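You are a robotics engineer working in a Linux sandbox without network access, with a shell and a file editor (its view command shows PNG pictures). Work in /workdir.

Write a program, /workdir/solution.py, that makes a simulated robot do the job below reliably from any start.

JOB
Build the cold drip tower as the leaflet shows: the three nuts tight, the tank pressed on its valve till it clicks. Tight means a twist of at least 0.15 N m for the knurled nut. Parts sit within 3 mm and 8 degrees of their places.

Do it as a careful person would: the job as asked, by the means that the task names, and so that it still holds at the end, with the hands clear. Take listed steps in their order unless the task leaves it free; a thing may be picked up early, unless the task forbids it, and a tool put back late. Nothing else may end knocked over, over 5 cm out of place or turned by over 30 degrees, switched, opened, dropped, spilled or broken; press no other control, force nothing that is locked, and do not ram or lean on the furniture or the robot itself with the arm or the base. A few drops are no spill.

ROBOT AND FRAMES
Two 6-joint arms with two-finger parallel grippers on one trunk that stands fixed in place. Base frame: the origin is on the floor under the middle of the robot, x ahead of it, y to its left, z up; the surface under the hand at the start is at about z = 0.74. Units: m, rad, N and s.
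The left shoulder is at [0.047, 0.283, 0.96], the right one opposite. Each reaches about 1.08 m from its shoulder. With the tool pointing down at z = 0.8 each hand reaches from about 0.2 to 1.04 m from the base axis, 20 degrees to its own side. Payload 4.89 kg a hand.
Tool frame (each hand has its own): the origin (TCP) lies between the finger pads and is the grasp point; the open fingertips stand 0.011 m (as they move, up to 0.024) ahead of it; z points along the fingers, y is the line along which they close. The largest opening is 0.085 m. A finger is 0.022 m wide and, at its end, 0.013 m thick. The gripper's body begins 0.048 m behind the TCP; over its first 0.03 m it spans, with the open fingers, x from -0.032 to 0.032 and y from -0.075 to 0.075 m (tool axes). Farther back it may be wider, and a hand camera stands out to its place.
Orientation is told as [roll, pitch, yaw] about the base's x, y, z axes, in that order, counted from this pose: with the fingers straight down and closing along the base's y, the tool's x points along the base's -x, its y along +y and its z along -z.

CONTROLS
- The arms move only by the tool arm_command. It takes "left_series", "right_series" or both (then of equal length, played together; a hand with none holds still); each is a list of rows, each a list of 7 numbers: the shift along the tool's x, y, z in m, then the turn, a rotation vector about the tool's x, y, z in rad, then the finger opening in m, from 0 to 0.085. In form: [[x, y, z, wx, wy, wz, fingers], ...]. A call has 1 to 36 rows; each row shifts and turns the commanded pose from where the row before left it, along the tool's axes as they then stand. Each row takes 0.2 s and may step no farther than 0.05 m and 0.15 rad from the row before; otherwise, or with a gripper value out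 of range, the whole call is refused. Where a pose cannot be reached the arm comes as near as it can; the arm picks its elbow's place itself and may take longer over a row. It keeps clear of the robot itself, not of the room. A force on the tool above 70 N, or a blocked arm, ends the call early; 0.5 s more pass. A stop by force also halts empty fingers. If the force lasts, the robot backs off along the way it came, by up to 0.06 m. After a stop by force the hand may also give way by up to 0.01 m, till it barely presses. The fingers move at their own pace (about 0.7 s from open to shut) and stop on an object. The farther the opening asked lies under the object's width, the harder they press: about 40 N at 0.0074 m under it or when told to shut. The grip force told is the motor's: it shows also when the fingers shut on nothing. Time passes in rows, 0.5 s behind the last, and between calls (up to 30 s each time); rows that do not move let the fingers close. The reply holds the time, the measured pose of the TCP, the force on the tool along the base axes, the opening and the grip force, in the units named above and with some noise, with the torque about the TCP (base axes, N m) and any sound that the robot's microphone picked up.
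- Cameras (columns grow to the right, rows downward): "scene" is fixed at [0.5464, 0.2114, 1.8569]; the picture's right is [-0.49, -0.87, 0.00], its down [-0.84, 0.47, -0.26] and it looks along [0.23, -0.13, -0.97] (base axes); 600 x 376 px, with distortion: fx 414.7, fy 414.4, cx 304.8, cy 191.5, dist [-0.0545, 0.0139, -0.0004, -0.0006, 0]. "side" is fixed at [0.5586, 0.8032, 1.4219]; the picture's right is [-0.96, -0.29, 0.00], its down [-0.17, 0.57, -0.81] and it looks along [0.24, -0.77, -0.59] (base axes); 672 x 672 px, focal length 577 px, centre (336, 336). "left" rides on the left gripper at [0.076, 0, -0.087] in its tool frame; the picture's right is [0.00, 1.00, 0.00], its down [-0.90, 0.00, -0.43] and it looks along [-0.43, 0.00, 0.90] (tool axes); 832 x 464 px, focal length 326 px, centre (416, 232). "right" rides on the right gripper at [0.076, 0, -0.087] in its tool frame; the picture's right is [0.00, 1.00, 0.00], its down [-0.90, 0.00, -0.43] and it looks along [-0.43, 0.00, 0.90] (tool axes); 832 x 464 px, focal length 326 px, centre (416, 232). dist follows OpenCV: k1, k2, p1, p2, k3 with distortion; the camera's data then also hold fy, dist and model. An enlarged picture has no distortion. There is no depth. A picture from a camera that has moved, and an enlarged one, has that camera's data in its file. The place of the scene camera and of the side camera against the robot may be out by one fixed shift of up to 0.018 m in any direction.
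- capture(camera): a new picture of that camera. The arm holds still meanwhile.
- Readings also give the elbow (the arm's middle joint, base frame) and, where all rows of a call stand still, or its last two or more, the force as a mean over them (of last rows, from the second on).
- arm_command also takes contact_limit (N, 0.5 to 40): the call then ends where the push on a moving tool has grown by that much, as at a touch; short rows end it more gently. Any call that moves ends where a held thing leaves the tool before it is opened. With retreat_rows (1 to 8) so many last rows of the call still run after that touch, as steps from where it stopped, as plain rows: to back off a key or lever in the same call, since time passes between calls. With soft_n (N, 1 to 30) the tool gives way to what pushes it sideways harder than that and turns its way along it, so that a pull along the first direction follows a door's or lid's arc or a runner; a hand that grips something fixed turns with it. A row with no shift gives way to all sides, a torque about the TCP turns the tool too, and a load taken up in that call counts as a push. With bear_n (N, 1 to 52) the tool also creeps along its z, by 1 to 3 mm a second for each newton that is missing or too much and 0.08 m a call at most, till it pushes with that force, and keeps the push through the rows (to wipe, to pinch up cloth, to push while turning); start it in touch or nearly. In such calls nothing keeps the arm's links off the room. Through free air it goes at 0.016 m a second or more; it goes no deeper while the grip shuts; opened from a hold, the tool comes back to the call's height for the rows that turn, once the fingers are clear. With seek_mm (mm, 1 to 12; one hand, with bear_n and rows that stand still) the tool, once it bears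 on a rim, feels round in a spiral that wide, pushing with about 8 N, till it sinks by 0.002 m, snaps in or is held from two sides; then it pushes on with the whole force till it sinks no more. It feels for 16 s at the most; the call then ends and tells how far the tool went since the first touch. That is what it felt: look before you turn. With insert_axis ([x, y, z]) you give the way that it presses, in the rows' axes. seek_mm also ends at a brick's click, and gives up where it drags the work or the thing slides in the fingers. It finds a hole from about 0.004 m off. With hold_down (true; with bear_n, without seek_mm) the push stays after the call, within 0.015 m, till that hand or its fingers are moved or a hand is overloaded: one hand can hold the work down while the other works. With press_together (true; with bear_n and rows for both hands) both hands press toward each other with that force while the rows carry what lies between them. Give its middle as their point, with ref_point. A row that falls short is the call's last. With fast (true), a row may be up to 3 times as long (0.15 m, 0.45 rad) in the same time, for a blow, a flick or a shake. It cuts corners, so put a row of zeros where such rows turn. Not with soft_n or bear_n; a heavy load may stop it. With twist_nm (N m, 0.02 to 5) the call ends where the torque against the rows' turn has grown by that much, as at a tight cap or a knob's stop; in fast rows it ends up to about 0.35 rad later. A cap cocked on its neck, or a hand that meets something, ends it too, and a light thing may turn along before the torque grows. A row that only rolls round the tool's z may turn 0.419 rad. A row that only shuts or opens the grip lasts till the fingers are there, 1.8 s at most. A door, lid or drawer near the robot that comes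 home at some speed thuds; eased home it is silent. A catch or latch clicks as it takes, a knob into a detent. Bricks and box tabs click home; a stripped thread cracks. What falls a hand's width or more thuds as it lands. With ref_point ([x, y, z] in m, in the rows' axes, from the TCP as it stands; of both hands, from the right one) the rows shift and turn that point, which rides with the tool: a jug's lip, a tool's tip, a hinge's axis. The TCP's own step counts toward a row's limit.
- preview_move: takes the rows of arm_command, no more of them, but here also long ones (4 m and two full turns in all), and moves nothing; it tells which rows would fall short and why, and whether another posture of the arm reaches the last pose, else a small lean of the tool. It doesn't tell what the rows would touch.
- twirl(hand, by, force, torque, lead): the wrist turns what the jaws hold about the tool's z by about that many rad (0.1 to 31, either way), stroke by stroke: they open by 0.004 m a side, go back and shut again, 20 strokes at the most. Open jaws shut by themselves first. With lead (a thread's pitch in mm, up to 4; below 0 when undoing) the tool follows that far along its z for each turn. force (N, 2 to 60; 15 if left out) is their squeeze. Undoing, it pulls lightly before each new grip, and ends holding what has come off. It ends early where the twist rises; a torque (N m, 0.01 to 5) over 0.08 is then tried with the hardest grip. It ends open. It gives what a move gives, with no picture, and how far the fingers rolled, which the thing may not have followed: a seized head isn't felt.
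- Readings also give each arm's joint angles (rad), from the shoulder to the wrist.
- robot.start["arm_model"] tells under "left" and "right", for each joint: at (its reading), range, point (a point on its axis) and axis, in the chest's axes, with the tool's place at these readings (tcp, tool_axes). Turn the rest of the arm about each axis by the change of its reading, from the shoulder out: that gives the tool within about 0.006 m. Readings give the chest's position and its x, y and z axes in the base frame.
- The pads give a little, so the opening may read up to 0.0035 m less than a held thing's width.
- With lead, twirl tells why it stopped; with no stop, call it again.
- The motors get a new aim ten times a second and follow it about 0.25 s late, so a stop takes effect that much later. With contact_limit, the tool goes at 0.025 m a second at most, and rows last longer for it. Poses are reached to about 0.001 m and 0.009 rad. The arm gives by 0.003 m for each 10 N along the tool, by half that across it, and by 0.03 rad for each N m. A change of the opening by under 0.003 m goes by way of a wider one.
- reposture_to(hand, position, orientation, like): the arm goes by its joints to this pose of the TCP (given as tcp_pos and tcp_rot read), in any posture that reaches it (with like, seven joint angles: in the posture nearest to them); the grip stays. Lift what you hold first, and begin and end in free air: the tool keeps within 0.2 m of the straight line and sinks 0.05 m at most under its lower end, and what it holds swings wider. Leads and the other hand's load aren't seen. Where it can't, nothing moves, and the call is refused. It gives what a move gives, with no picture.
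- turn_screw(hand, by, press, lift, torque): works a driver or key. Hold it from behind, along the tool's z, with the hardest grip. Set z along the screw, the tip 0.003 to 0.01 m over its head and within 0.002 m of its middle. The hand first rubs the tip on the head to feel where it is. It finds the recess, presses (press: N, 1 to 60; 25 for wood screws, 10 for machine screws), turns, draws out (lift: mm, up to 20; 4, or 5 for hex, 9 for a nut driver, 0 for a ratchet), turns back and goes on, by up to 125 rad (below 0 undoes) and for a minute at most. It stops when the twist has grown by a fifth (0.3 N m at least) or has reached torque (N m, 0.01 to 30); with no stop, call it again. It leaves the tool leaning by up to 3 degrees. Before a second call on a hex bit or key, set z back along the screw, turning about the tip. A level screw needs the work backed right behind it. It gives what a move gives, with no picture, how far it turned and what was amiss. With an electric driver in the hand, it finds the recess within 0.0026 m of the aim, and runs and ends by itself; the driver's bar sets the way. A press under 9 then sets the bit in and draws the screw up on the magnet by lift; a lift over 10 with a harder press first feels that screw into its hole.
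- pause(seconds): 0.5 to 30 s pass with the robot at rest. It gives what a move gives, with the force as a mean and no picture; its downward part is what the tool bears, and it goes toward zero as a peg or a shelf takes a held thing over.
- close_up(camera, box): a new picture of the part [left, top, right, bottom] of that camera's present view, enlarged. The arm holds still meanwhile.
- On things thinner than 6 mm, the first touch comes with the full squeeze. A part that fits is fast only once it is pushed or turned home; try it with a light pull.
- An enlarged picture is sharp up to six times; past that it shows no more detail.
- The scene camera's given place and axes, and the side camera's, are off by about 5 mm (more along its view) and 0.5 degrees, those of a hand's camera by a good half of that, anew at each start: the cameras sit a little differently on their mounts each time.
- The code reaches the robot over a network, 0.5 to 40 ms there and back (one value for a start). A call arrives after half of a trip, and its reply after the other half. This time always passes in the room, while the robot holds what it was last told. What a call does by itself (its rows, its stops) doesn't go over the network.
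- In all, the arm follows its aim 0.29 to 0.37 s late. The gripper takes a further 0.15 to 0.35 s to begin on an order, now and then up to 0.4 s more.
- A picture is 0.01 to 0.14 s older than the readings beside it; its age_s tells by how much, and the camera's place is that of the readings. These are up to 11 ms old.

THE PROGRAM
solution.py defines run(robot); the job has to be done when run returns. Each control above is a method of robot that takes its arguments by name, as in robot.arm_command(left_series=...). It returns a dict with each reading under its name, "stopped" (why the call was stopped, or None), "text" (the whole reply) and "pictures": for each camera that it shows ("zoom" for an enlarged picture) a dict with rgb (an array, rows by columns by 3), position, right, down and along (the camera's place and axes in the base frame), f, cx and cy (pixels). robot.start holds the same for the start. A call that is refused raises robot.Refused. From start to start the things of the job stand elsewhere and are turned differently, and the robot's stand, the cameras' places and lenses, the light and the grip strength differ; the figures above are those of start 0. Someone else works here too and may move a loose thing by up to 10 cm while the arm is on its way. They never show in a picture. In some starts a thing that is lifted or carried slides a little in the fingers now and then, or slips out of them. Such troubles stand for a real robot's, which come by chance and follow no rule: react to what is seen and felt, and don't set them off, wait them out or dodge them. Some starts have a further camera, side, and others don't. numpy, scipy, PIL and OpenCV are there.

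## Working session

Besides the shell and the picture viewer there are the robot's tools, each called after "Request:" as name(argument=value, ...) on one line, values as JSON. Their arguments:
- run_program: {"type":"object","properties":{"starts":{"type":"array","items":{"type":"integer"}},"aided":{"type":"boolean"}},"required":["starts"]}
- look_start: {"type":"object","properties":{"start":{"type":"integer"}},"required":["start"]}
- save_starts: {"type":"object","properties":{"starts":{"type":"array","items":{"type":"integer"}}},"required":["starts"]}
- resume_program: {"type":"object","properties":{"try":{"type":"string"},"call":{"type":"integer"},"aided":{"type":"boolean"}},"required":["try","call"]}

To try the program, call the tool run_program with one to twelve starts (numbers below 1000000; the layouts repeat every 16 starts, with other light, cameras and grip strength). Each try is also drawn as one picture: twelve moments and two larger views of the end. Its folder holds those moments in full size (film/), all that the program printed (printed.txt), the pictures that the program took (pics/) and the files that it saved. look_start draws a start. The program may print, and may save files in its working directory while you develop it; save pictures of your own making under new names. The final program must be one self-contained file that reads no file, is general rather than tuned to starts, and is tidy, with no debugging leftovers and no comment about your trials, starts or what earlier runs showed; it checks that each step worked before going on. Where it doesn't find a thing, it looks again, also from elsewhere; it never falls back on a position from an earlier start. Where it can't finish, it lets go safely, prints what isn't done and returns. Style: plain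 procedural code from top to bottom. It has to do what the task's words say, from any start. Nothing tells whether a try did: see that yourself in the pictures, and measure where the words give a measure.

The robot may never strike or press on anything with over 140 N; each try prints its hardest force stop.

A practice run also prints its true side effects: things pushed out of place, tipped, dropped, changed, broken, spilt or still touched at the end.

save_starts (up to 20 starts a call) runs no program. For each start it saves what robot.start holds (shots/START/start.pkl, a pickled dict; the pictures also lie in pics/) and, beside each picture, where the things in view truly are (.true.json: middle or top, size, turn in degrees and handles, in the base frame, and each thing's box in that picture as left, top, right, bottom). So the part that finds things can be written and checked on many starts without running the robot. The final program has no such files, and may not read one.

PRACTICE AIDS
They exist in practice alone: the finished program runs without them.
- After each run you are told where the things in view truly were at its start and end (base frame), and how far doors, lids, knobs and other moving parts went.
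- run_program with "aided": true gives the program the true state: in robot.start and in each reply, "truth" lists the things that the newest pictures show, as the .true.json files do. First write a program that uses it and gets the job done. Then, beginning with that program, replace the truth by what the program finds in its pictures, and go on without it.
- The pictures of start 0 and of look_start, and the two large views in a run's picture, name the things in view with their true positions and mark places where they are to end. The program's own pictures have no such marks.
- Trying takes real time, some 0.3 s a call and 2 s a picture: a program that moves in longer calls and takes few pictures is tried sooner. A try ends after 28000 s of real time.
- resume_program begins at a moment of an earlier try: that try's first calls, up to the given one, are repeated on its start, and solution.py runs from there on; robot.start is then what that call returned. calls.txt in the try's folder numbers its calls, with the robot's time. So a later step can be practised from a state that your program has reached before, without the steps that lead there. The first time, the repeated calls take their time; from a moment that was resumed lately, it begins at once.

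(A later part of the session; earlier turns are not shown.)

View /workdir/pics/m1.png

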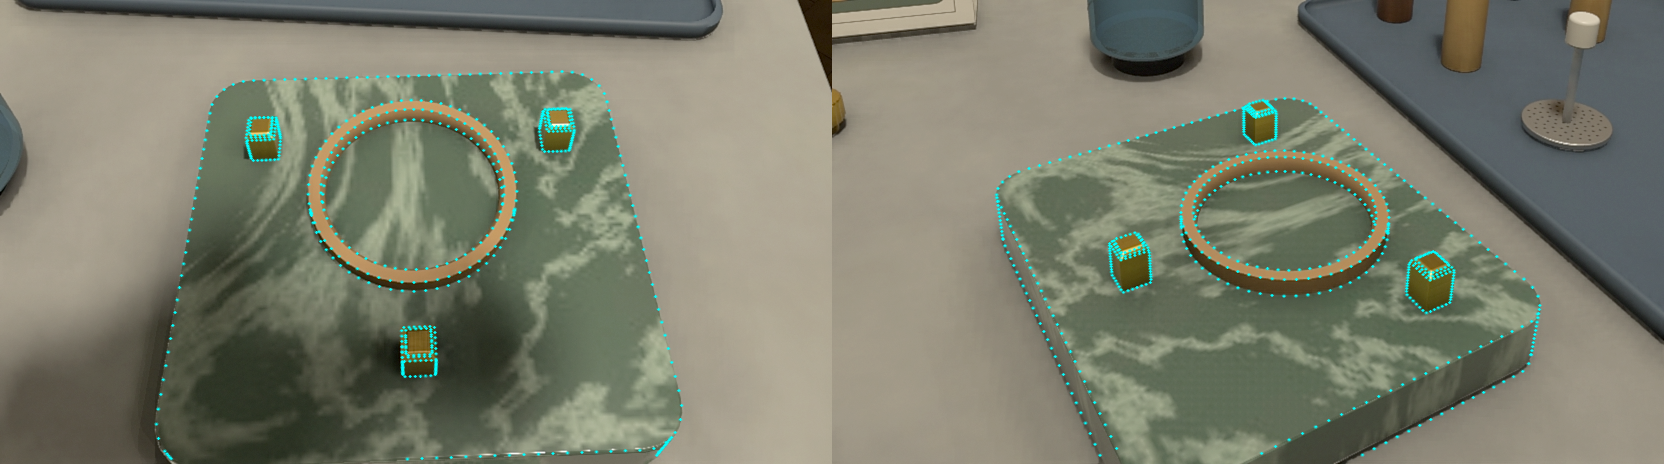

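```bash
cd /workdir; ls; ls dev; wc -l dev/*.py; cat dev/p0_head.py dev/p1_shapes.py dev/p2_fit.py
```

```text
dev
pics
runs
shots
solution.py
start0
cal.pkl
cal.py
e1.py
e2.py
e3.py
lib0.py
lib1.py
meas.py
meas2.py
mont.py
p0_head.py
p1_shapes.py
p2_fit.py
t1.py
tools.py
util.py
   73 dev/cal.py
   21 dev/e1.py
   27 dev/e2.py
   20 dev/e3.py
   39 dev/lib0.py
   76 dev/lib1.py
   28 dev/meas.py
   19 dev/meas2.py
   12 dev/mont.py
   59 dev/p0_head.py
  103 dev/p1_shapes.py
  132 dev/p2_fit.py
   15 dev/t1.py
   80 dev/tools.py
    8 dev/util.py
  712 total
"""Builds the cold drip tower in the order of its leaflet, with both arms and both hand cameras."""
import cv2
import numpy as np
from scipy import ndimage
from scipy.spatial.transform import Rotation

MM = 0.001
EYE = np.eye(3)
UP = EYE[2]
SIDE = {'left': 1, 'right': -1}
OTHER = {'left': 'right', 'right': 'left'}


# ---------------------------------------------------------------- poses: (position, rotation matrix)

def turn(vector):
    return Rotation.from_rotvec(vector).as_matrix()


def turn_of(matrix):
    return Rotation.from_matrix(matrix).as_rotvec()


def unit(v):
    return v / np.maximum(np.linalg.norm(v, axis=-1, keepdims=True), 1e-12)


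def upright(x, y, z, yaw=0.0):
    return np.array([x, y, z], float), turn(UP * yaw)


def chain(a, b):
    return a[0] + a[1] @ b[0], a[1] @ b[1]


def inverse(a):
    return -a[1].T @ a[0], a[1].T


def shifted(pose, by):
    return pose[0] + by, pose[1]


def placed(pose, points):
    return np.asarray(points) @ pose[1].T + pose[0]


def yaw_of(pose):
    return np.arctan2(pose[1][1, 0], pose[1][0, 0])


def lean_of(pose):
    return np.arccos(np.clip(pose[1][2, 2], -1, 1))


def wrap(angle, period=2 * np.pi):
    return (angle + period / 2) % period - period / 2


# ---------------------------------------------------------------- the parts, as stacks of prisms (sizes in mm)

SOLID, GLASS, HOLE = 0, 1, 2


def slab(half_x, half_y, corner, z0, z1, at=(0, 0), kind=SOLID):
    return (kind,) + tuple(v * MM for v in (at[0], at[1], half_x, half_y, corner, z0, z1))


def disc(radius, z0, z1, at=(0, 0), kind=SOLID):
    return slab(radius, radius, radius, z0, z1, at, kind)


POSTS = [(0, 56), (-52, -20), (52, -20)]
SHAPES = {
    'base': [slab(75, 67.5, 14, 0, 20, (0, 15)), disc(35.5, 20, 26), disc(31.3, 20, 26, kind=HOLE)]
    + [slab(5, 5, 0.3, 20, 32.6, at) for at in POSTS] + [slab(3.7, 3.7, 0.3, 32.6, 34, at) for at in POSTS],
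    'carafe': [disc(28.5, 0, 76, kind=GLASS), disc(26, 3, 76, kind=GLASS), disc(29, 52, 68), disc(28.5, 52, 68, kind=HOLE)],
    'dark leg': [disc(10, 0, 100), slab(5, 5, 0.3, 100, 122.8), slab(3.8, 3.8, 0.3, 122.8, 124)],
    'dark deck': [slab(69, 56, 11, 0, 10, (0, 18)), disc(23.6, 0, 10, kind=HOLE)]
    + [slab(5.6, 5.6, 0.2, 0, 10, at, HOLE) for at in POSTS],
    'cup': [disc(23, 0, 66, kind=GLASS), disc(20.5, 3, 66, kind=GLASS), disc(28, 24, 29), disc(23, 24, 29, kind=HOLE)],
    'sieve': [disc(18.8, 0, 3), disc(2, 3, 41), disc(6, 41, 53)],
    'plate': [disc(19, 0, 5), disc(24.3, 5, 8.5), disc(7, 8.5, 22)],
    'pale leg': [disc(10, 0, 85), disc(2.9, 85, 106.5)],
    'pale deck': [slab(69, 56, 11, 0, 10, (0, 18)), disc(8.2, 0, 10, kind=HOLE)]
    + [disc(3.6, 0, 10, at, HOLE) for at in POSTS],
    'nut': [disc(8.5, 0, 5.5), disc(12, 5.5, 15.7), disc(3.3, 0, 15.7, kind=HOLE)],
    'valve': [disc(3, 0, 4), disc(7.7, 4, 18), disc(16, 18, 31.7), disc(6.9, 31.7, 41)],
    'tank': [disc(18, 0, 10), disc(29, 10, 76, kind=GLASS), disc(26.5, 13, 76, kind=GLASS)],
    'lid': [disc(24, 0, 5), disc(29.5, 5, 8.6), disc(7, 8.6, 22)],
}


def prism_distance(prism, points):
    """Signed distance from points to one prism, in the frame of its part."""
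    _, x, y, half_x, half_y, corner, z0, z1 = prism
    dx = np.abs(points[..., 0] - x) - (half_x - corner)
    dy = np.abs(points[..., 1] - y) - (half_y - corner)
    side = np.hypot(np.maximum(dx, 0), np.maximum(dy, 0)) + np.minimum(np.maximum(dx, dy), 0) - corner
    end = np.maximum(z0 - points[..., 2], points[..., 2] - z1)
    return np.hypot(np.maximum(side, 0), np.maximum(end, 0)) + np.minimum(np.maximum(side, end), 0)


def perimeter(prism):
    _, x, y, half_x, half_y, corner, _, _ = prism
    angle = (np.arange(97) + 0.5) * np.pi / 48
    way = np.stack([np.cos(angle), np.sin(angle)], 1)
    return np.sign(way) * [half_x - corner, half_y - corner] + corner * way + [x, y]


def outline(prism):
    """Evenly spaced points round a prism, and the tangents there."""
    line = perimeter(prism)
    along = np.concatenate([[0], np.cumsum(np.linalg.norm(np.diff(line, axis=0), axis=1))])
    count = int(along[-1] / np.clip(along[-1] / 60, 1.5 * MM, 4 * MM))
    at = (np.arange(count) + 0.5) * along[-1] / count
    ahead, behind = (np.stack([np.interp(at + step, along, line[:, k]) for k in (0, 1)], 1) for step in (0.3 * MM, -0.3 * MM))
    return (ahead + behind) / 2, unit(ahead - behind)


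def model_edges(shape, eye):
    """Points and tangents on the rims of a shape and on its side outlines as seen from the eye."""
    points, tangents = [], []
    for prism in shape:
        kind, x, y, _, _, _, z0, z1 = prism
        rim, way = outline(prism)
        for z in (z0, z1):
            points.append(np.column_stack([rim, np.full(len(rim), z)]))
            tangents.append(np.column_stack([way, np.zeros(len(rim))]))
        if kind != HOLE and z1 - z0 > 3 * MM and prism_distance(prism, np.array([eye[0], eye[1], z0 + MM])) > 5 * MM:
            line = perimeter(prism)
            bearing = wrap(np.arctan2(line[:, 1] - eye[1], line[:, 0] - eye[0]) - np.arctan2(y - eye[1], x - eye[0]))
            heights = np.arange(z0 + MM, z1 - 0.5 * MM, np.clip((z1 - z0) / 12, MM, 3 * MM))
            for corner in line[[bearing.argmin(), bearing.argmax()]]:
                points.append(np.column_stack([np.tile(corner, (len(heights), 1)), heights]))
                tangents.append(np.tile(UP, (len(heights), 1)))
    return np.vstack(points), np.vstack(tangents)


RAY_STEPS = (np.concatenate([np.arange(0.8, 12, 1.0), np.arange(12, 40, 2.0), np.arange(40, 330, 5.0)]) * MM).astype(np.float32)


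def hidden(points, eye, shape, pose):
    """Which of the points the shape hides from the eye."""
    points, eye = placed(inverse(pose), points), placed(inverse(pose), eye)
    rays = unit(eye - points)
    size = max(np.hypot(np.hypot(p[1], p[2]) + np.hypot(p[3], p[4]), max(abs(p[6]), abs(p[7]))) for p in shape)
    near = np.linalg.norm(np.cross(points, rays), axis=1) < size
    result = np.zeros(len(points), bool)
    if near.any():
        steps = RAY_STEPS[RAY_STEPS < min(np.linalg.norm(eye - points[0]) - 15 * MM, np.linalg.norm(points, axis=1).max() + size)]
        samples = points[near, None].astype(np.float32) + rays[near, None].astype(np.float32) * steps[:, None]
        inside = np.zeros(samples.shape[:2], bool)
        for prism in shape:
            if prism[0] == SOLID:
                inside |= prism_distance(prism, samples) < -0.1 * MM
            elif prism[0] == HOLE:
                inside &= prism_distance(prism, samples) > 0.1 * MM
        result[near] = inside.any(1)
    return result


# ---------------------------------------------------------------- fitting a shape to the edges in pictures

PROFILE = np.linspace(-1, 1, 61)
FLAT = np.array([1, 1, 0, 0, 0, 1])


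def camera_of(picture):
    """The pose of the camera that took a picture, corrected for how it sits on its mount."""
    error = picture['mount']
    return chain(picture['pose'], (error[:3], turn(error[3:])))


def project(picture, points):
    local = placed(inverse(camera_of(picture)), points)
    pixels = local[..., :2] / np.maximum(local[..., 2:], 1e-3) * picture['f'] + [picture['cx'] - 0.5, picture['cy'] - 0.5]
    return pixels.astype(np.float32)


def in_view(picture, points, blockers):
    height, width = picture['image'].shape[:2]
    pixels = project(picture, points)
    seen = ((pixels > 4) & (pixels < [width - 5, height - 5])).all(1)
    for shape, pose in blockers:
        if seen.any():
            seen[seen] = ~hidden(points[seen], camera_of(picture)[0], shape, pose)
    return seen


def sample(image, pixels):
    return cv2.remap(image, pixels[..., 0], pixels[..., 1], cv2.INTER_LINEAR, borderMode=cv2.BORDER_REPLICATE)


def visible_edges(picture, shape, pose, others):
    """The shape's edge points that this picture shows, with their tangents, in the shape's frame."""
    eye = camera_of(picture)[0]
    points, tangents = model_edges(shape, placed(inverse(pose), eye))
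    seen = in_view(picture, placed(pose, points), [(shape, pose)] + list(others) + picture['hands'])
    seen &= np.linalg.norm(np.cross(unit(placed(pose, points) - eye), tangents @ pose[1].T), axis=1) > 0.2
    return points[seen], tangents[seen]


def edge_profiles(picture, edges, pose, span):
    """For each edge point: its place, its normal across the view, and the edge strength along that normal."""
    points, tangents = placed(pose, edges[0]), edges[1] @ pose[1].T
    rays = points - camera_of(picture)[0]
    normals = unit(np.cross(rays, tangents))
    pixel = np.linalg.norm(rays, axis=1).mean() / picture['f']
    centre = project(picture, points)
    across = (project(picture, points + normals * MM) - centre)[:, None] / MM
    along = unit(project(picture, points + tangents * MM) - centre)[:, None]
    line = centre[:, None] + across * (PROFILE * span).astype(np.float32)[:, None]
    half = across * np.float32(max(0.8 * pixel, span / 40))
    stride = np.float32(np.clip(0.5 * MM / pixel, 0.8, 2))
    one, two = (sum(sample(picture['image'], line + sign * half + along * (k * stride)) for k in (-1, 0, 1)) / 3 + 10
                for sign in (1, -1))
    change = (one - two) / (one + two)
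    grey = change.mean(2)
    strength = np.sqrt(grey ** 2 + 4 * ((change - grey[..., None]) ** 2).sum(2))
    return points, normals, strength / (strength + 0.06)


def edge_offsets(strength, span, width):
    """The offset of the best edge near each model point, and how much it counts."""
    peak = (strength[:, 1:-1] >= strength[:, :-2]) & (strength[:, 1:-1] > strength[:, 2:])
    worth = peak * np.maximum(strength[:, 1:-1] - 0.2, 0) * np.exp(-0.5 * (PROFILE[1:-1] * span / width) ** 2)
    best, rows = worth.argmax(1) + 1, np.arange(len(strength))
    before, at, after = (strength[rows, best + k] for k in (-1, 0, 1))
    part = np.clip(0.5 * (before - after) / np.minimum(before - 2 * at + after, -1e-6), -1, 1)
    return (PROFILE[best] + part * (PROFILE[1] - PROFILE[0])) * span, worth.max(1)


def pixel_size(picture, point):
    return np.linalg.norm(point - picture['pose'][0]) / picture['f']


def fit(pictures, shape, pose, spread, others=(), axes=EYE, pivot=None):
    """Moves a shape onto its edges in the pictures.

    spread gives how far it may be off: three shifts and three turns along the given axes, the turns about the pivot.
    Returns the pose, the share of its edge points that found an edge, and the number of points seen.
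    """
    random = np.random.default_rng(0)
    pivot = pose[0] if pivot is None else pivot
    spread = np.asarray(spread, float)
    basis = (np.kron(np.eye(2), axes) * spread)[:, spread > 0]
    start, state = pose, np.zeros(basis.shape[1])

    def moved():
        step = basis @ state
        return pivot + step[:3] + turn(step[3:]) @ (start[0] - pivot), turn(step[3:]) @ start[1]

    def measure(views, span):
        parts = [edge_profiles(picture, edges, moved(), span) for picture, edges in views]
        points, normals, strength = (np.concatenate(column) for column in zip(*parts))
        return np.hstack([normals, np.cross(points - pivot - basis[:3] @ state, normals)]) @ basis, strength

    def find_views():
        views = [(picture, visible_edges(picture, shape, moved(), others)) for picture in pictures]
        return [view for view in views if len(view[1][0]) > 5]

    views = find_views()
    if not views:
        return pose, 0.0, 0
    pixel = np.mean([pixel_size(picture, pose[0]) for picture, _ in views])
    fine = max(1.5 * pixel, 0.3 * MM)
    doubt = np.percentile(np.linalg.norm(measure(views, fine)[0], axis=1), 90)
    scale = 1.0
    while doubt * scale > 0.7 * fine:
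        span = 2.5 * doubt * scale + 2 * fine
        slopes, strength = measure(views, span)
        strength = strength - ndimage.uniform_filter1d(strength, 21, axis=1)
        slopes, rows = (slopes * 30 / span).astype(np.float32), np.arange(len(slopes))[:, None]
        trials = random.normal(size=(500 * min(len(state) - 1, 3) + 300, len(state))) * scale
        for blur in (2.5, 1.8, 1.2, 0.8):
            smooth = ndimage.gaussian_filter1d(strength, blur, axis=1)
            index = np.clip((slopes @ trials.T.astype(np.float32) + 30.5).astype(np.int32), 0, 60)
            score = smooth[rows, index].mean(0) - 0.002 * ((state + trials) ** 2).sum(1)
            elite = trials[np.argsort(-score)[:20]]
            trials = np.vstack([elite, np.repeat(elite, 15, 0) + random.normal(size=(300, len(state))) * scale * blur / 10])
        state = state + elite[0]
        scale *= 0.35
    views = find_views()
    if not views:
        return pose, 0.0, 0
    for width in (1.5 * fine, fine, 0.7 * fine, 0.7 * fine):
        slopes, strength = measure(views, 3 * fine)
        offsets, weights = edge_offsets(strength, 3 * fine, width)
        weighted = slopes.T * weights / fine ** 2
        state = state + np.linalg.solve(weighted @ slopes + np.eye(len(state)), weighted @ offsets - state)
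    return moved(), float(((weights > 0.05) & (np.abs(offsets) < 0.7 * fine)).mean()), len(offsets)
```

```bash
cd /workdir; cat dev/lib1.py dev/tools.py dev/e3.py dev/mont.py
```

```text
import numpy as np, pickle, time
from scipy.spatial.transform import Rotation as Rot
R0 = np.diag([-1.0, 1.0, -1.0])
Z = np.array([0,0,1.0])
S = {}
AIM={}; GAP={}
L='left'; Rr='right'
SIDE={'left':1,'right':-1}
CAM_P=np.array([0.0767,0,-0.0863]); CAM_R=np.array([[0,1,0],[-0.9027,0,-0.4304],[-0.4304,0,0.9027]]).T
def rot_of(rpy): return Rot.from_euler('xyz', rpy).as_matrix() @ R0
def rv(v): return Rot.from_rotvec(v).as_matrix()
def tool(yaw, tilt=0.0, spin=0.0): return rot_of([0,-tilt,yaw])@rv([0,0,spin])
def pose(h): return np.array(S['st'][h+'_tcp_pos']), rot_of(S['st'][h+'_tcp_rot'])
def begin(robot):
    S['robot']=robot; S['st']=robot.start
    for h in SIDE: AIM[h]=pose(h); GAP[h]=0.085
def reach(h,p,R):
    m=np.array([1,SIDE[h],1.]); z=R[:,2]*m
    w=np.array(p)*m-0.242*z-np.array([0.06,0.42,0.96])
    phi=np.arctan2(w[1],w[0])+np.arcsin(0.134/np.hypot(w[0],w[1]))
    u=np.array([np.cos(phi),np.sin(phi),0]); n=np.array([-u[1],u[0],0])
    d=np.cross(z,n); d/=np.linalg.norm(d); P=w-0.1*d
    return np.hypot(P@u,P[2])
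def rows_to(p0,Ra,p,Rb,gap,step=0.04,n=None,turn=0.14):
    w = Rot.from_matrix(Ra.T@Rb).as_rotvec()
    n = n or int(max(1, np.ceil(np.linalg.norm(np.array(p)-p0)/step), np.ceil(np.linalg.norm(w)/turn)))
    rows=[]
    for i in range(n):
        Ri = Ra@rv(w*i/n)
        rows.append([float(v) for v in list(Ri.T@(np.array(p)-p0)/n)+list(w/n)+[gap]])
    return rows
def log(*a):
    with open('log.txt','a') as f: print(*a,file=f)
def brief(h,tag=''):
    st=S['st']
    extra=[l for l in st['text'].split('\n') if not l.startswith(('left_','right_','chest','time_s','left joints','right joints'))]
    p,R=pose(h)
    log(tag,h,'t',st['time_s'],st[h+'_tcp_pos'],'err',np.round((p-AIM[h][0])*1000,1),np.round(Rot.from_matrix(R@AIM[h][1].T).as_rotvec()*1000),'F',st[h+'_wrist_force'],'T',st[h+'_wrist_torque'],'gap',st[h+'_finger_gap'],st[h+'_finger_force'],st['stopped'],extra)
def cmd(h,rows,**kw):
    S['st']=S['robot'].arm_command(**{h+'_series':rows},**kw)
    return S['st']
def move(h,p,R=None,gap=None,step=0.045,hold=0,turn=0.145,**kw):
    p0,Ra=AIM[h]
    R=Ra if R is None else R
    if gap is not None: GAP[h]=gap
    rows=rows_to(p0,Ra,p,R,GAP[h],step,turn=turn)+[[0,0,0,0,0,0,GAP[h]]]*hold
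    for i in range(0,len(rows),36): cmd(h,rows[i:i+36],**kw)
    AIM[h]=(np.array(p,float),R)
    brief(h,'move '+str(np.round(p,4))+' r%.3f'%reach(h,p,R))
def move2(goals,hold=0):
    n=max(len(rows_to(*AIM[h],*goals[h],0,0.045,turn=0.145)) for h in goals)
    S['st']=S['robot'].arm_command(**{h+'_series':rows_to(*AIM[h],*goals[h],GAP[h],n=n)+[[0,0,0,0,0,0,GAP[h]]]*hold for h in goals})
    for h in goals:
        AIM[h]=(np.array(goals[h][0],float),goals[h][1]); brief(h,'move2')
def grip(h,gap):
    GAP[h]=gap; cmd(h,[[0,0,0,0,0,0,gap]]); brief(h,'grip %.4f'%gap)
def settle(h,p,n=3,tol=0.0003):
    for i in range(n):
        e=np.array(p)-pose(h)[0]
        if np.linalg.norm(e)<tol: break
        move(h,AIM[h][0]+0.8*e)
def zoom(h,P,mag,cam=None):
    p,R=pose(h)
    v=(R@CAM_R).T@(np.array(P)-p-R@CAM_P); u=416+326.4*v[0]/v[2]; w=232+326.4*v[1]/v[2]
    W=832/mag; H=464/mag
    l=np.clip(u-W/2,0,832-W); t=np.clip(w-H/2,0,464-H)
    return S['robot'].close_up(camera=h,box=[int(l),int(t),int(l+W),int(t+H)])['pictures']['zoom']
def view_pose(P,yaw,tilt,dist,off=0.25):
    R=tool(yaw,tilt)
    a=R@CAM_R@np.array([0,-off,1]); a/=np.linalg.norm(a)
    return np.array(P)-a*dist-R@CAM_P,R
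def truth(name,st=None):
    st=st or S['robot'].start
    t=st['truth']
    if isinstance(t,dict): t=t['things']
    return [x for x in t if x['name']==name]
import sys,json,glob,pickle,os
from PIL import Image
for f in sorted(glob.glob('/workdir/dev/p[0-4]_*.py')): exec(open(f).read())
def loadpic(png,mount=None):
    d=json.load(open(png[:-4]+'.json')); rgb=np.array(Image.open(png).convert('RGB'))
    R=Rotation.from_matrix(np.array([d['right'],d['down'],d['along']]).T).as_matrix()
    return dict(pose=(np.array(d['position']),R),f=d['f'],cx=d['cx'],cy=d['cy'],mount=np.zeros(6) if mount is None else mount,rgb=rgb,image=cv2.GaussianBlur(rgb.astype(np.float32),(0,0),0.7),hands=[])
def draw(pic,items,others=(),up=1):
    im=(255*(pic['rgb']/255.)**0.7).astype(np.uint8)
    im=cv2.resize(im,None,fx=up,fy=up,interpolation=cv2.INTER_CUBIC)
    for k,(shape,pose) in enumerate(items):
        pts=visible_edges(pic,shape,pose,list(others)+[it for j,it in enumerate(items) if j!=k])[0]
        if len(pts)==0: continue
        for u,v in (project(pic,placed(pose,pts))+0.5)*up-0.5:
            cv2.circle(im,(int(u*16),int(v*16)),14,[(0,255,255),(255,0,255),(0,255,0)][k%3],-1,cv2.LINE_AA,4)
    return im
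def crop(im,pic,P,half,up=1):
    u,v=(project(pic,np.array([P]))[0]*up).astype(int)
    big=np.pad(im,((half,half),(half,half),(0,0)))
    u=np.clip(u,0,im.shape[1]); v=np.clip(v,0,im.shape[0])
    return big[v:v+2*half,u:u+2*half][::-1,::-1]
def sheet(ims,cols,out='/workdir/pics/m1.png'):
    h=max(i.shape[0] for i in ims); w=max(i.shape[1] for i in ims)
    W=np.zeros((h*((len(ims)+cols-1)//cols),w*cols,3),np.uint8)
    for k,i in enumerate(ims): W[(k//cols)*h:(k//cols)*h+i.shape[0],(k%cols)*w:(k%cols)*w+i.shape[1]]=i
    Image.fromarray(W).save(out)
NAMES={'tower base':'base','coffee carafe':'carafe','filter cup':'cup','filter sieve':'sieve','shower plate':'plate','drip valve':'valve','tank lid':'lid','knurled nut':'nut'}
def true_pose(t):
    n=NAMES.get(t['name'],t['name']); yaw=np.radians(t['yaw'])
    off={'base':15,'dark deck':18,'pale deck':18}.get(n,0)*MM
    p=np.array([t['centre'][0],t['centre'][1],t['foot_top_z'][0]])-turn(UP*yaw)@[0,off,0]
    return n,(p,turn(UP*yaw))
def truths(s):
    seen={}
    for f in sorted(glob.glob(f'/workdir/shots/{s%16}/pics/*.true.json')):
        for t in json.load(open(f))['things']: seen[(t['name'],tuple(t['centre']))]=t
    return [true_pose(t) for t in seen.values()]
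def refine_shape(name,groups,params,iters=4):
    """groups: list of (pics,pose); params: list of lists of (prism,field) that change together"""
    shape=[list(p) for p in SHAPES[name]]; poses=[g[1] for g in groups]
    for it in range(iters):
        A=[];b=[];w=[]; n=len(params); G=len(groups)
        for gi,(pics,_) in enumerate(groups):
            pose=poses[gi]
            for pic in pics:
                eye=camera_of(pic)[0]; le=placed(inverse(pose),eye)
                pts,tan=model_edges(shape,le); own=np.concatenate([[k]*len(model_edges([p],le)[0]) for k,p in enumerate(shape)])
                seen=in_view(pic,placed(pose,pts),[(shape,pose)]+pic['hands'])
                if seen.sum()<5: continue
                pts,tan,own=pts[seen],tan[seen],own[seen]
                width=[0.9,0.6,0.35,0.25,0.25,0.25][it]*MM
                P,N,S=edge_profiles(pic,(pts,tan),pose,3*width); off,wt=edge_offsets(S,3*width,width)
                J=np.zeros((len(P),n+4*G)); Nl=N@pose[1]
                for k,grp in enumerate(params):
                    for (pi,fld) in grp:
                        m=own==pi; pr=shape[pi]
                        if fld=='r':
                            flat=np.abs(tan[:,2])<0.5
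                            out=np.where(flat[:,None],np.cross(tan,UP),unit((pts-[pr[1],pr[2],0])*[1,1,0]))
                            J[m,k]+=(out*Nl).sum(1)[m]
                        elif fld in('z0','z1'):
                            z=pr[6 if fld=='z0' else 7]; J[m&(np.abs(pts[:,2]-z)<1e-6),k]+=Nl[m&(np.abs(pts[:,2]-z)<1e-6),2]
                        elif fld=='x': J[m,k]+=Nl[m,0]*np.sign(pr[1])
                        elif fld=='y': J[m,k]+=Nl[m,1]
                J[:,n+4*gi:n+4*gi+3]=N; J[:,n+4*gi+3]=np.cross(P-pose[0],N)[:,2]
                A.append(J); b.append(off); w.append(wt)
        A=np.vstack(A); b=np.concatenate(b); w=np.concatenate(w)
        reg=np.diag([0.3]*n+[0.01,0.01,0.3,1e-5]*G)
        d=np.linalg.solve((A.T*w)@A+reg,(A.T*w)@b)
        for k,grp in enumerate(params):
            for pi,fld in grp:
                pr=shape[pi]
                if fld=='r': pr[3]+=d[k];pr[4]+=d[k];pr[5]=max(pr[5]+d[k],0.0002) if pr[5]>0.001 else pr[5]
                elif fld=='x': pr[1]+=d[k]*np.sign(pr[1])
                else: pr[{'y':2,'z0':6,'z1':7}[fld]]+=d[k]
        for gi in range(G):
            e=d[n+4*gi:n+4*gi+4]; poses[gi]=(poses[gi][0]+e[:3],turn(UP*e[3])@poses[gi][1])
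    print(name,'pose',np.round(poses[0][0],4))
    for p in shape: print('   ',p[0],np.round(np.array(p[1:])*1000,2))
    return shape,poses
def run(robot):
    begin(robot)
    t0=time.time()
    b=np.array(truth('tower base')[0]['centre']); b[2]=0.762
    move2({h:([0.68,0.27*s,1.08],tool(0,0)) for h,s in SIDE.items()},hold=1)
    for h in SIDE: robot.capture(camera=h)
    move2({h:([0.82,0.27*s,1.08],tool(0,0.3)) for h,s in SIDE.items()},hold=1)
    for h in SIDE: robot.capture(camera=h)
    for h,s in SIDE.items():
        o='left' if h=='right' else 'right'
        first=True
        for yaw,tilt,dist in ((-1.5*s,0.3,0.27),(-0.4*s,0.7,0.30),(0.6*s,0.15,0.27)):
            while reach(h,*view_pose(b,yaw,tilt,dist))>0.79 and tilt<1.0:
                tilt+=0.05; dist+=0.005; yaw+=0.05*(-0.4*s-yaw)
            g={h:view_pose(b,yaw,tilt,dist)}
            if first: g[o]=([0.6,-0.35*s,1.08],tool(0,0))
            first=False
            move2(g,hold=2)
            zoom(h,b,2.4*dist/0.27)
    print('real',time.time()-t0)
import sys,glob
from PIL import Image, ImageDraw
out=sys.argv[1]; cols=int(sys.argv[2]); scale=float(sys.argv[3]); fs=sys.argv[4:]
ims=[Image.open(f).convert('RGB') for f in fs]
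w=int(max(i.size[0] for i in ims)*scale); h=int(max(i.size[1] for i in ims)*scale)
W=Image.new('RGB',(w*cols,h*((len(ims)+cols-1)//cols)))
for k,(i,f) in enumerate(zip(ims,fs)):
    i=i.resize((int(i.size[0]*scale),int(i.size[1]*scale)),Image.LANCZOS)
    if 'scene' not in f and 'side' not in f and 'film' not in f and 'dbg' not in f: i=i.rotate(180)
    ImageDraw.Draw(i).text((4,4),f.split('/')[-1],fill=(255,255,0))
    W.paste(i,((k%cols)*w,(k//cols)*h))
W.save(out)
```

View /workdir/start0/pics/000_side.png

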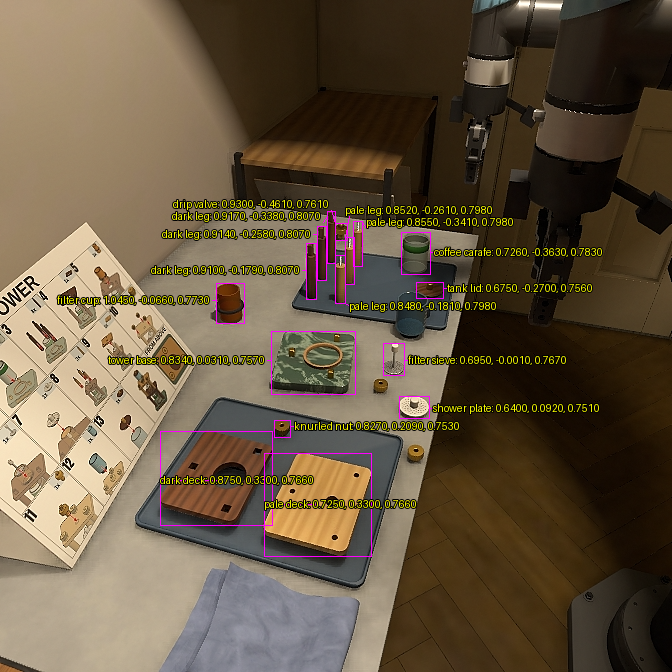

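```bash
cd /workdir; ls runs pics; ls runs/004_start0/pics | grep png | tr '\n' ' '; ls runs/003_start0/pics runs/002_start0/pics runs/001_start0/pics 2>/dev/null | grep png | tr '\n' ' '; cat dev/e2.py; cat runs/004_start0/calls.txt | head -60
```

```text
pics:
leaflet.png
m1.png
m2.png
scenes0.png
scenes1.png

runs:
002_start0
003_start0
004_start0
005_start0
006_start0
006_start1
006_start2
006_start3
006_start4
006_start5
006_start6
006_start7
007_start10
007_start11
007_start12
007_start13
007_start14
007_start15
007_start8
007_start9
000_left.png 000_right.png 000_scene.png 000_side.png 002_zoom.png 005_zoom.png 006_zoom.png 009_zoom.png 011_zoom.png 013_zoom.png 014_zoom.png 017_zoom.png 018_zoom.png 022_right.png 023_zoom.png 024_zoom.png 025_zoom.png 026_zoom.png 029_zoom.png 032_zoom.png 035_zoom.png 000_left.png 000_right.png 000_scene.png 000_side.png 002_left.png 003_zoom.png 004_zoom.png 005_zoom.png 006_zoom.png 007_zoom.png 008_zoom.png 000_left.png 000_right.png 000_scene.png 000_side.png 002_left.png 003_zoom.png 004_zoom.png 005_zoom.png 006_zoom.png 007_zoom.png 008_zoom.png 009_zoom.png 010_zoom.png 011_zoom.png 012_zoom.png 013_zoom.png 014_zoom.png 015_zoom.png 016_zoom.png 017_zoom.png def run(robot):
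    S['robot']=robot; S['st']=robot.start
    h='left'
    pc,Rc=pose(h)
    def err(tag):
        p,R=pose(h)
        print(tag,S['st']['time_s'],np.round((p-pc)*1000,1),np.round(Rot.from_matrix(R@Rc.T).as_rotvec()*1000,1))
    def go(p,R,step=0.04,hold=0,gap=0.085):
        nonlocal pc,Rc
        cmd(h,rows_to(pc,Rc,p,R,gap,step)+[[0,0,0,0,0,0,gap]]*hold); pc,Rc=np.array(p),R
        err('go')
    t=time.time()
    for p,R in (([0.75,0.1,0.95],tool(0,0)),([0.6,0.3,1.0],tool(0.5,0.5)),([0.75,0.1,0.95],tool(0,0))):
        go(p,R)
        for i in range(4):
            S['st']=robot.pause(seconds=0.5); err('  pause')
        cmd(h,[[0,0,0,0,0,0,0.085]]*3); err('  zeros')
        cmd(h,[[0,0,0,0,0,0,0.085]]*3); err('  zeros')
    print('real',time.time()-t)
    for d in ([0.0005,0,0],[0.0005,0,0],[-0.001,0,0],[0,0.0005,0],[0,0.0005,0],[0,-0.001,0],[0,0,0.0005],[0,0,-0.0005],[0,0,-0.02],[0,0,0.02],[0.02,0,0],[-0.02,0,0]):
        print(d); go(pc+d,Rc,step=0.004)
    for i in range(4):
        go(pc+[0,0,-0.03],Rc,step=0.01,hold=2); go(pc+[0,0,0.03],Rc,step=0.01,hold=2)
    print('real',time.time()-t)
    print(robot.preview_move(left_series=rows_to(pc,Rc,[1.0,0,1.0],Rc,0.085))['text'])
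    for g in (0.06,0.03,0.01,0.0,0.02,0.021,0.085):
        cmd(h,[[0,0,0,0,0,0,g]]); brief(h,str(g))
1 3.1 s arm_command
2 3.1 s close_up
3 5.2 s arm_command
4 5.2 s close_up
5 5.3 s close_up
6 7.7 s arm_command
7 10.2 s arm_command
8 10.2 s close_up
9 10.3 s close_up
10 13.1 s arm_command
11 13.2 s close_up
12 13.2 s close_up
13 15.9 s arm_command
14 15.9 s close_up
15 16.0 s close_up
16 18.6 s arm_command
17 21.3 s arm_command
18 21.3 s capture
19 21.4 s close_up
20 21.4 s close_up
21 21.5 s close_up
22 21.5 s close_up
23 23.6 s arm_command
24 25.6 s arm_command
25 25.6 s close_up
26 28.1 s arm_command
27 28.1 s close_up
28 30.4 s arm_command
29 32.8 s arm_command
30 32.8 s close_up
```

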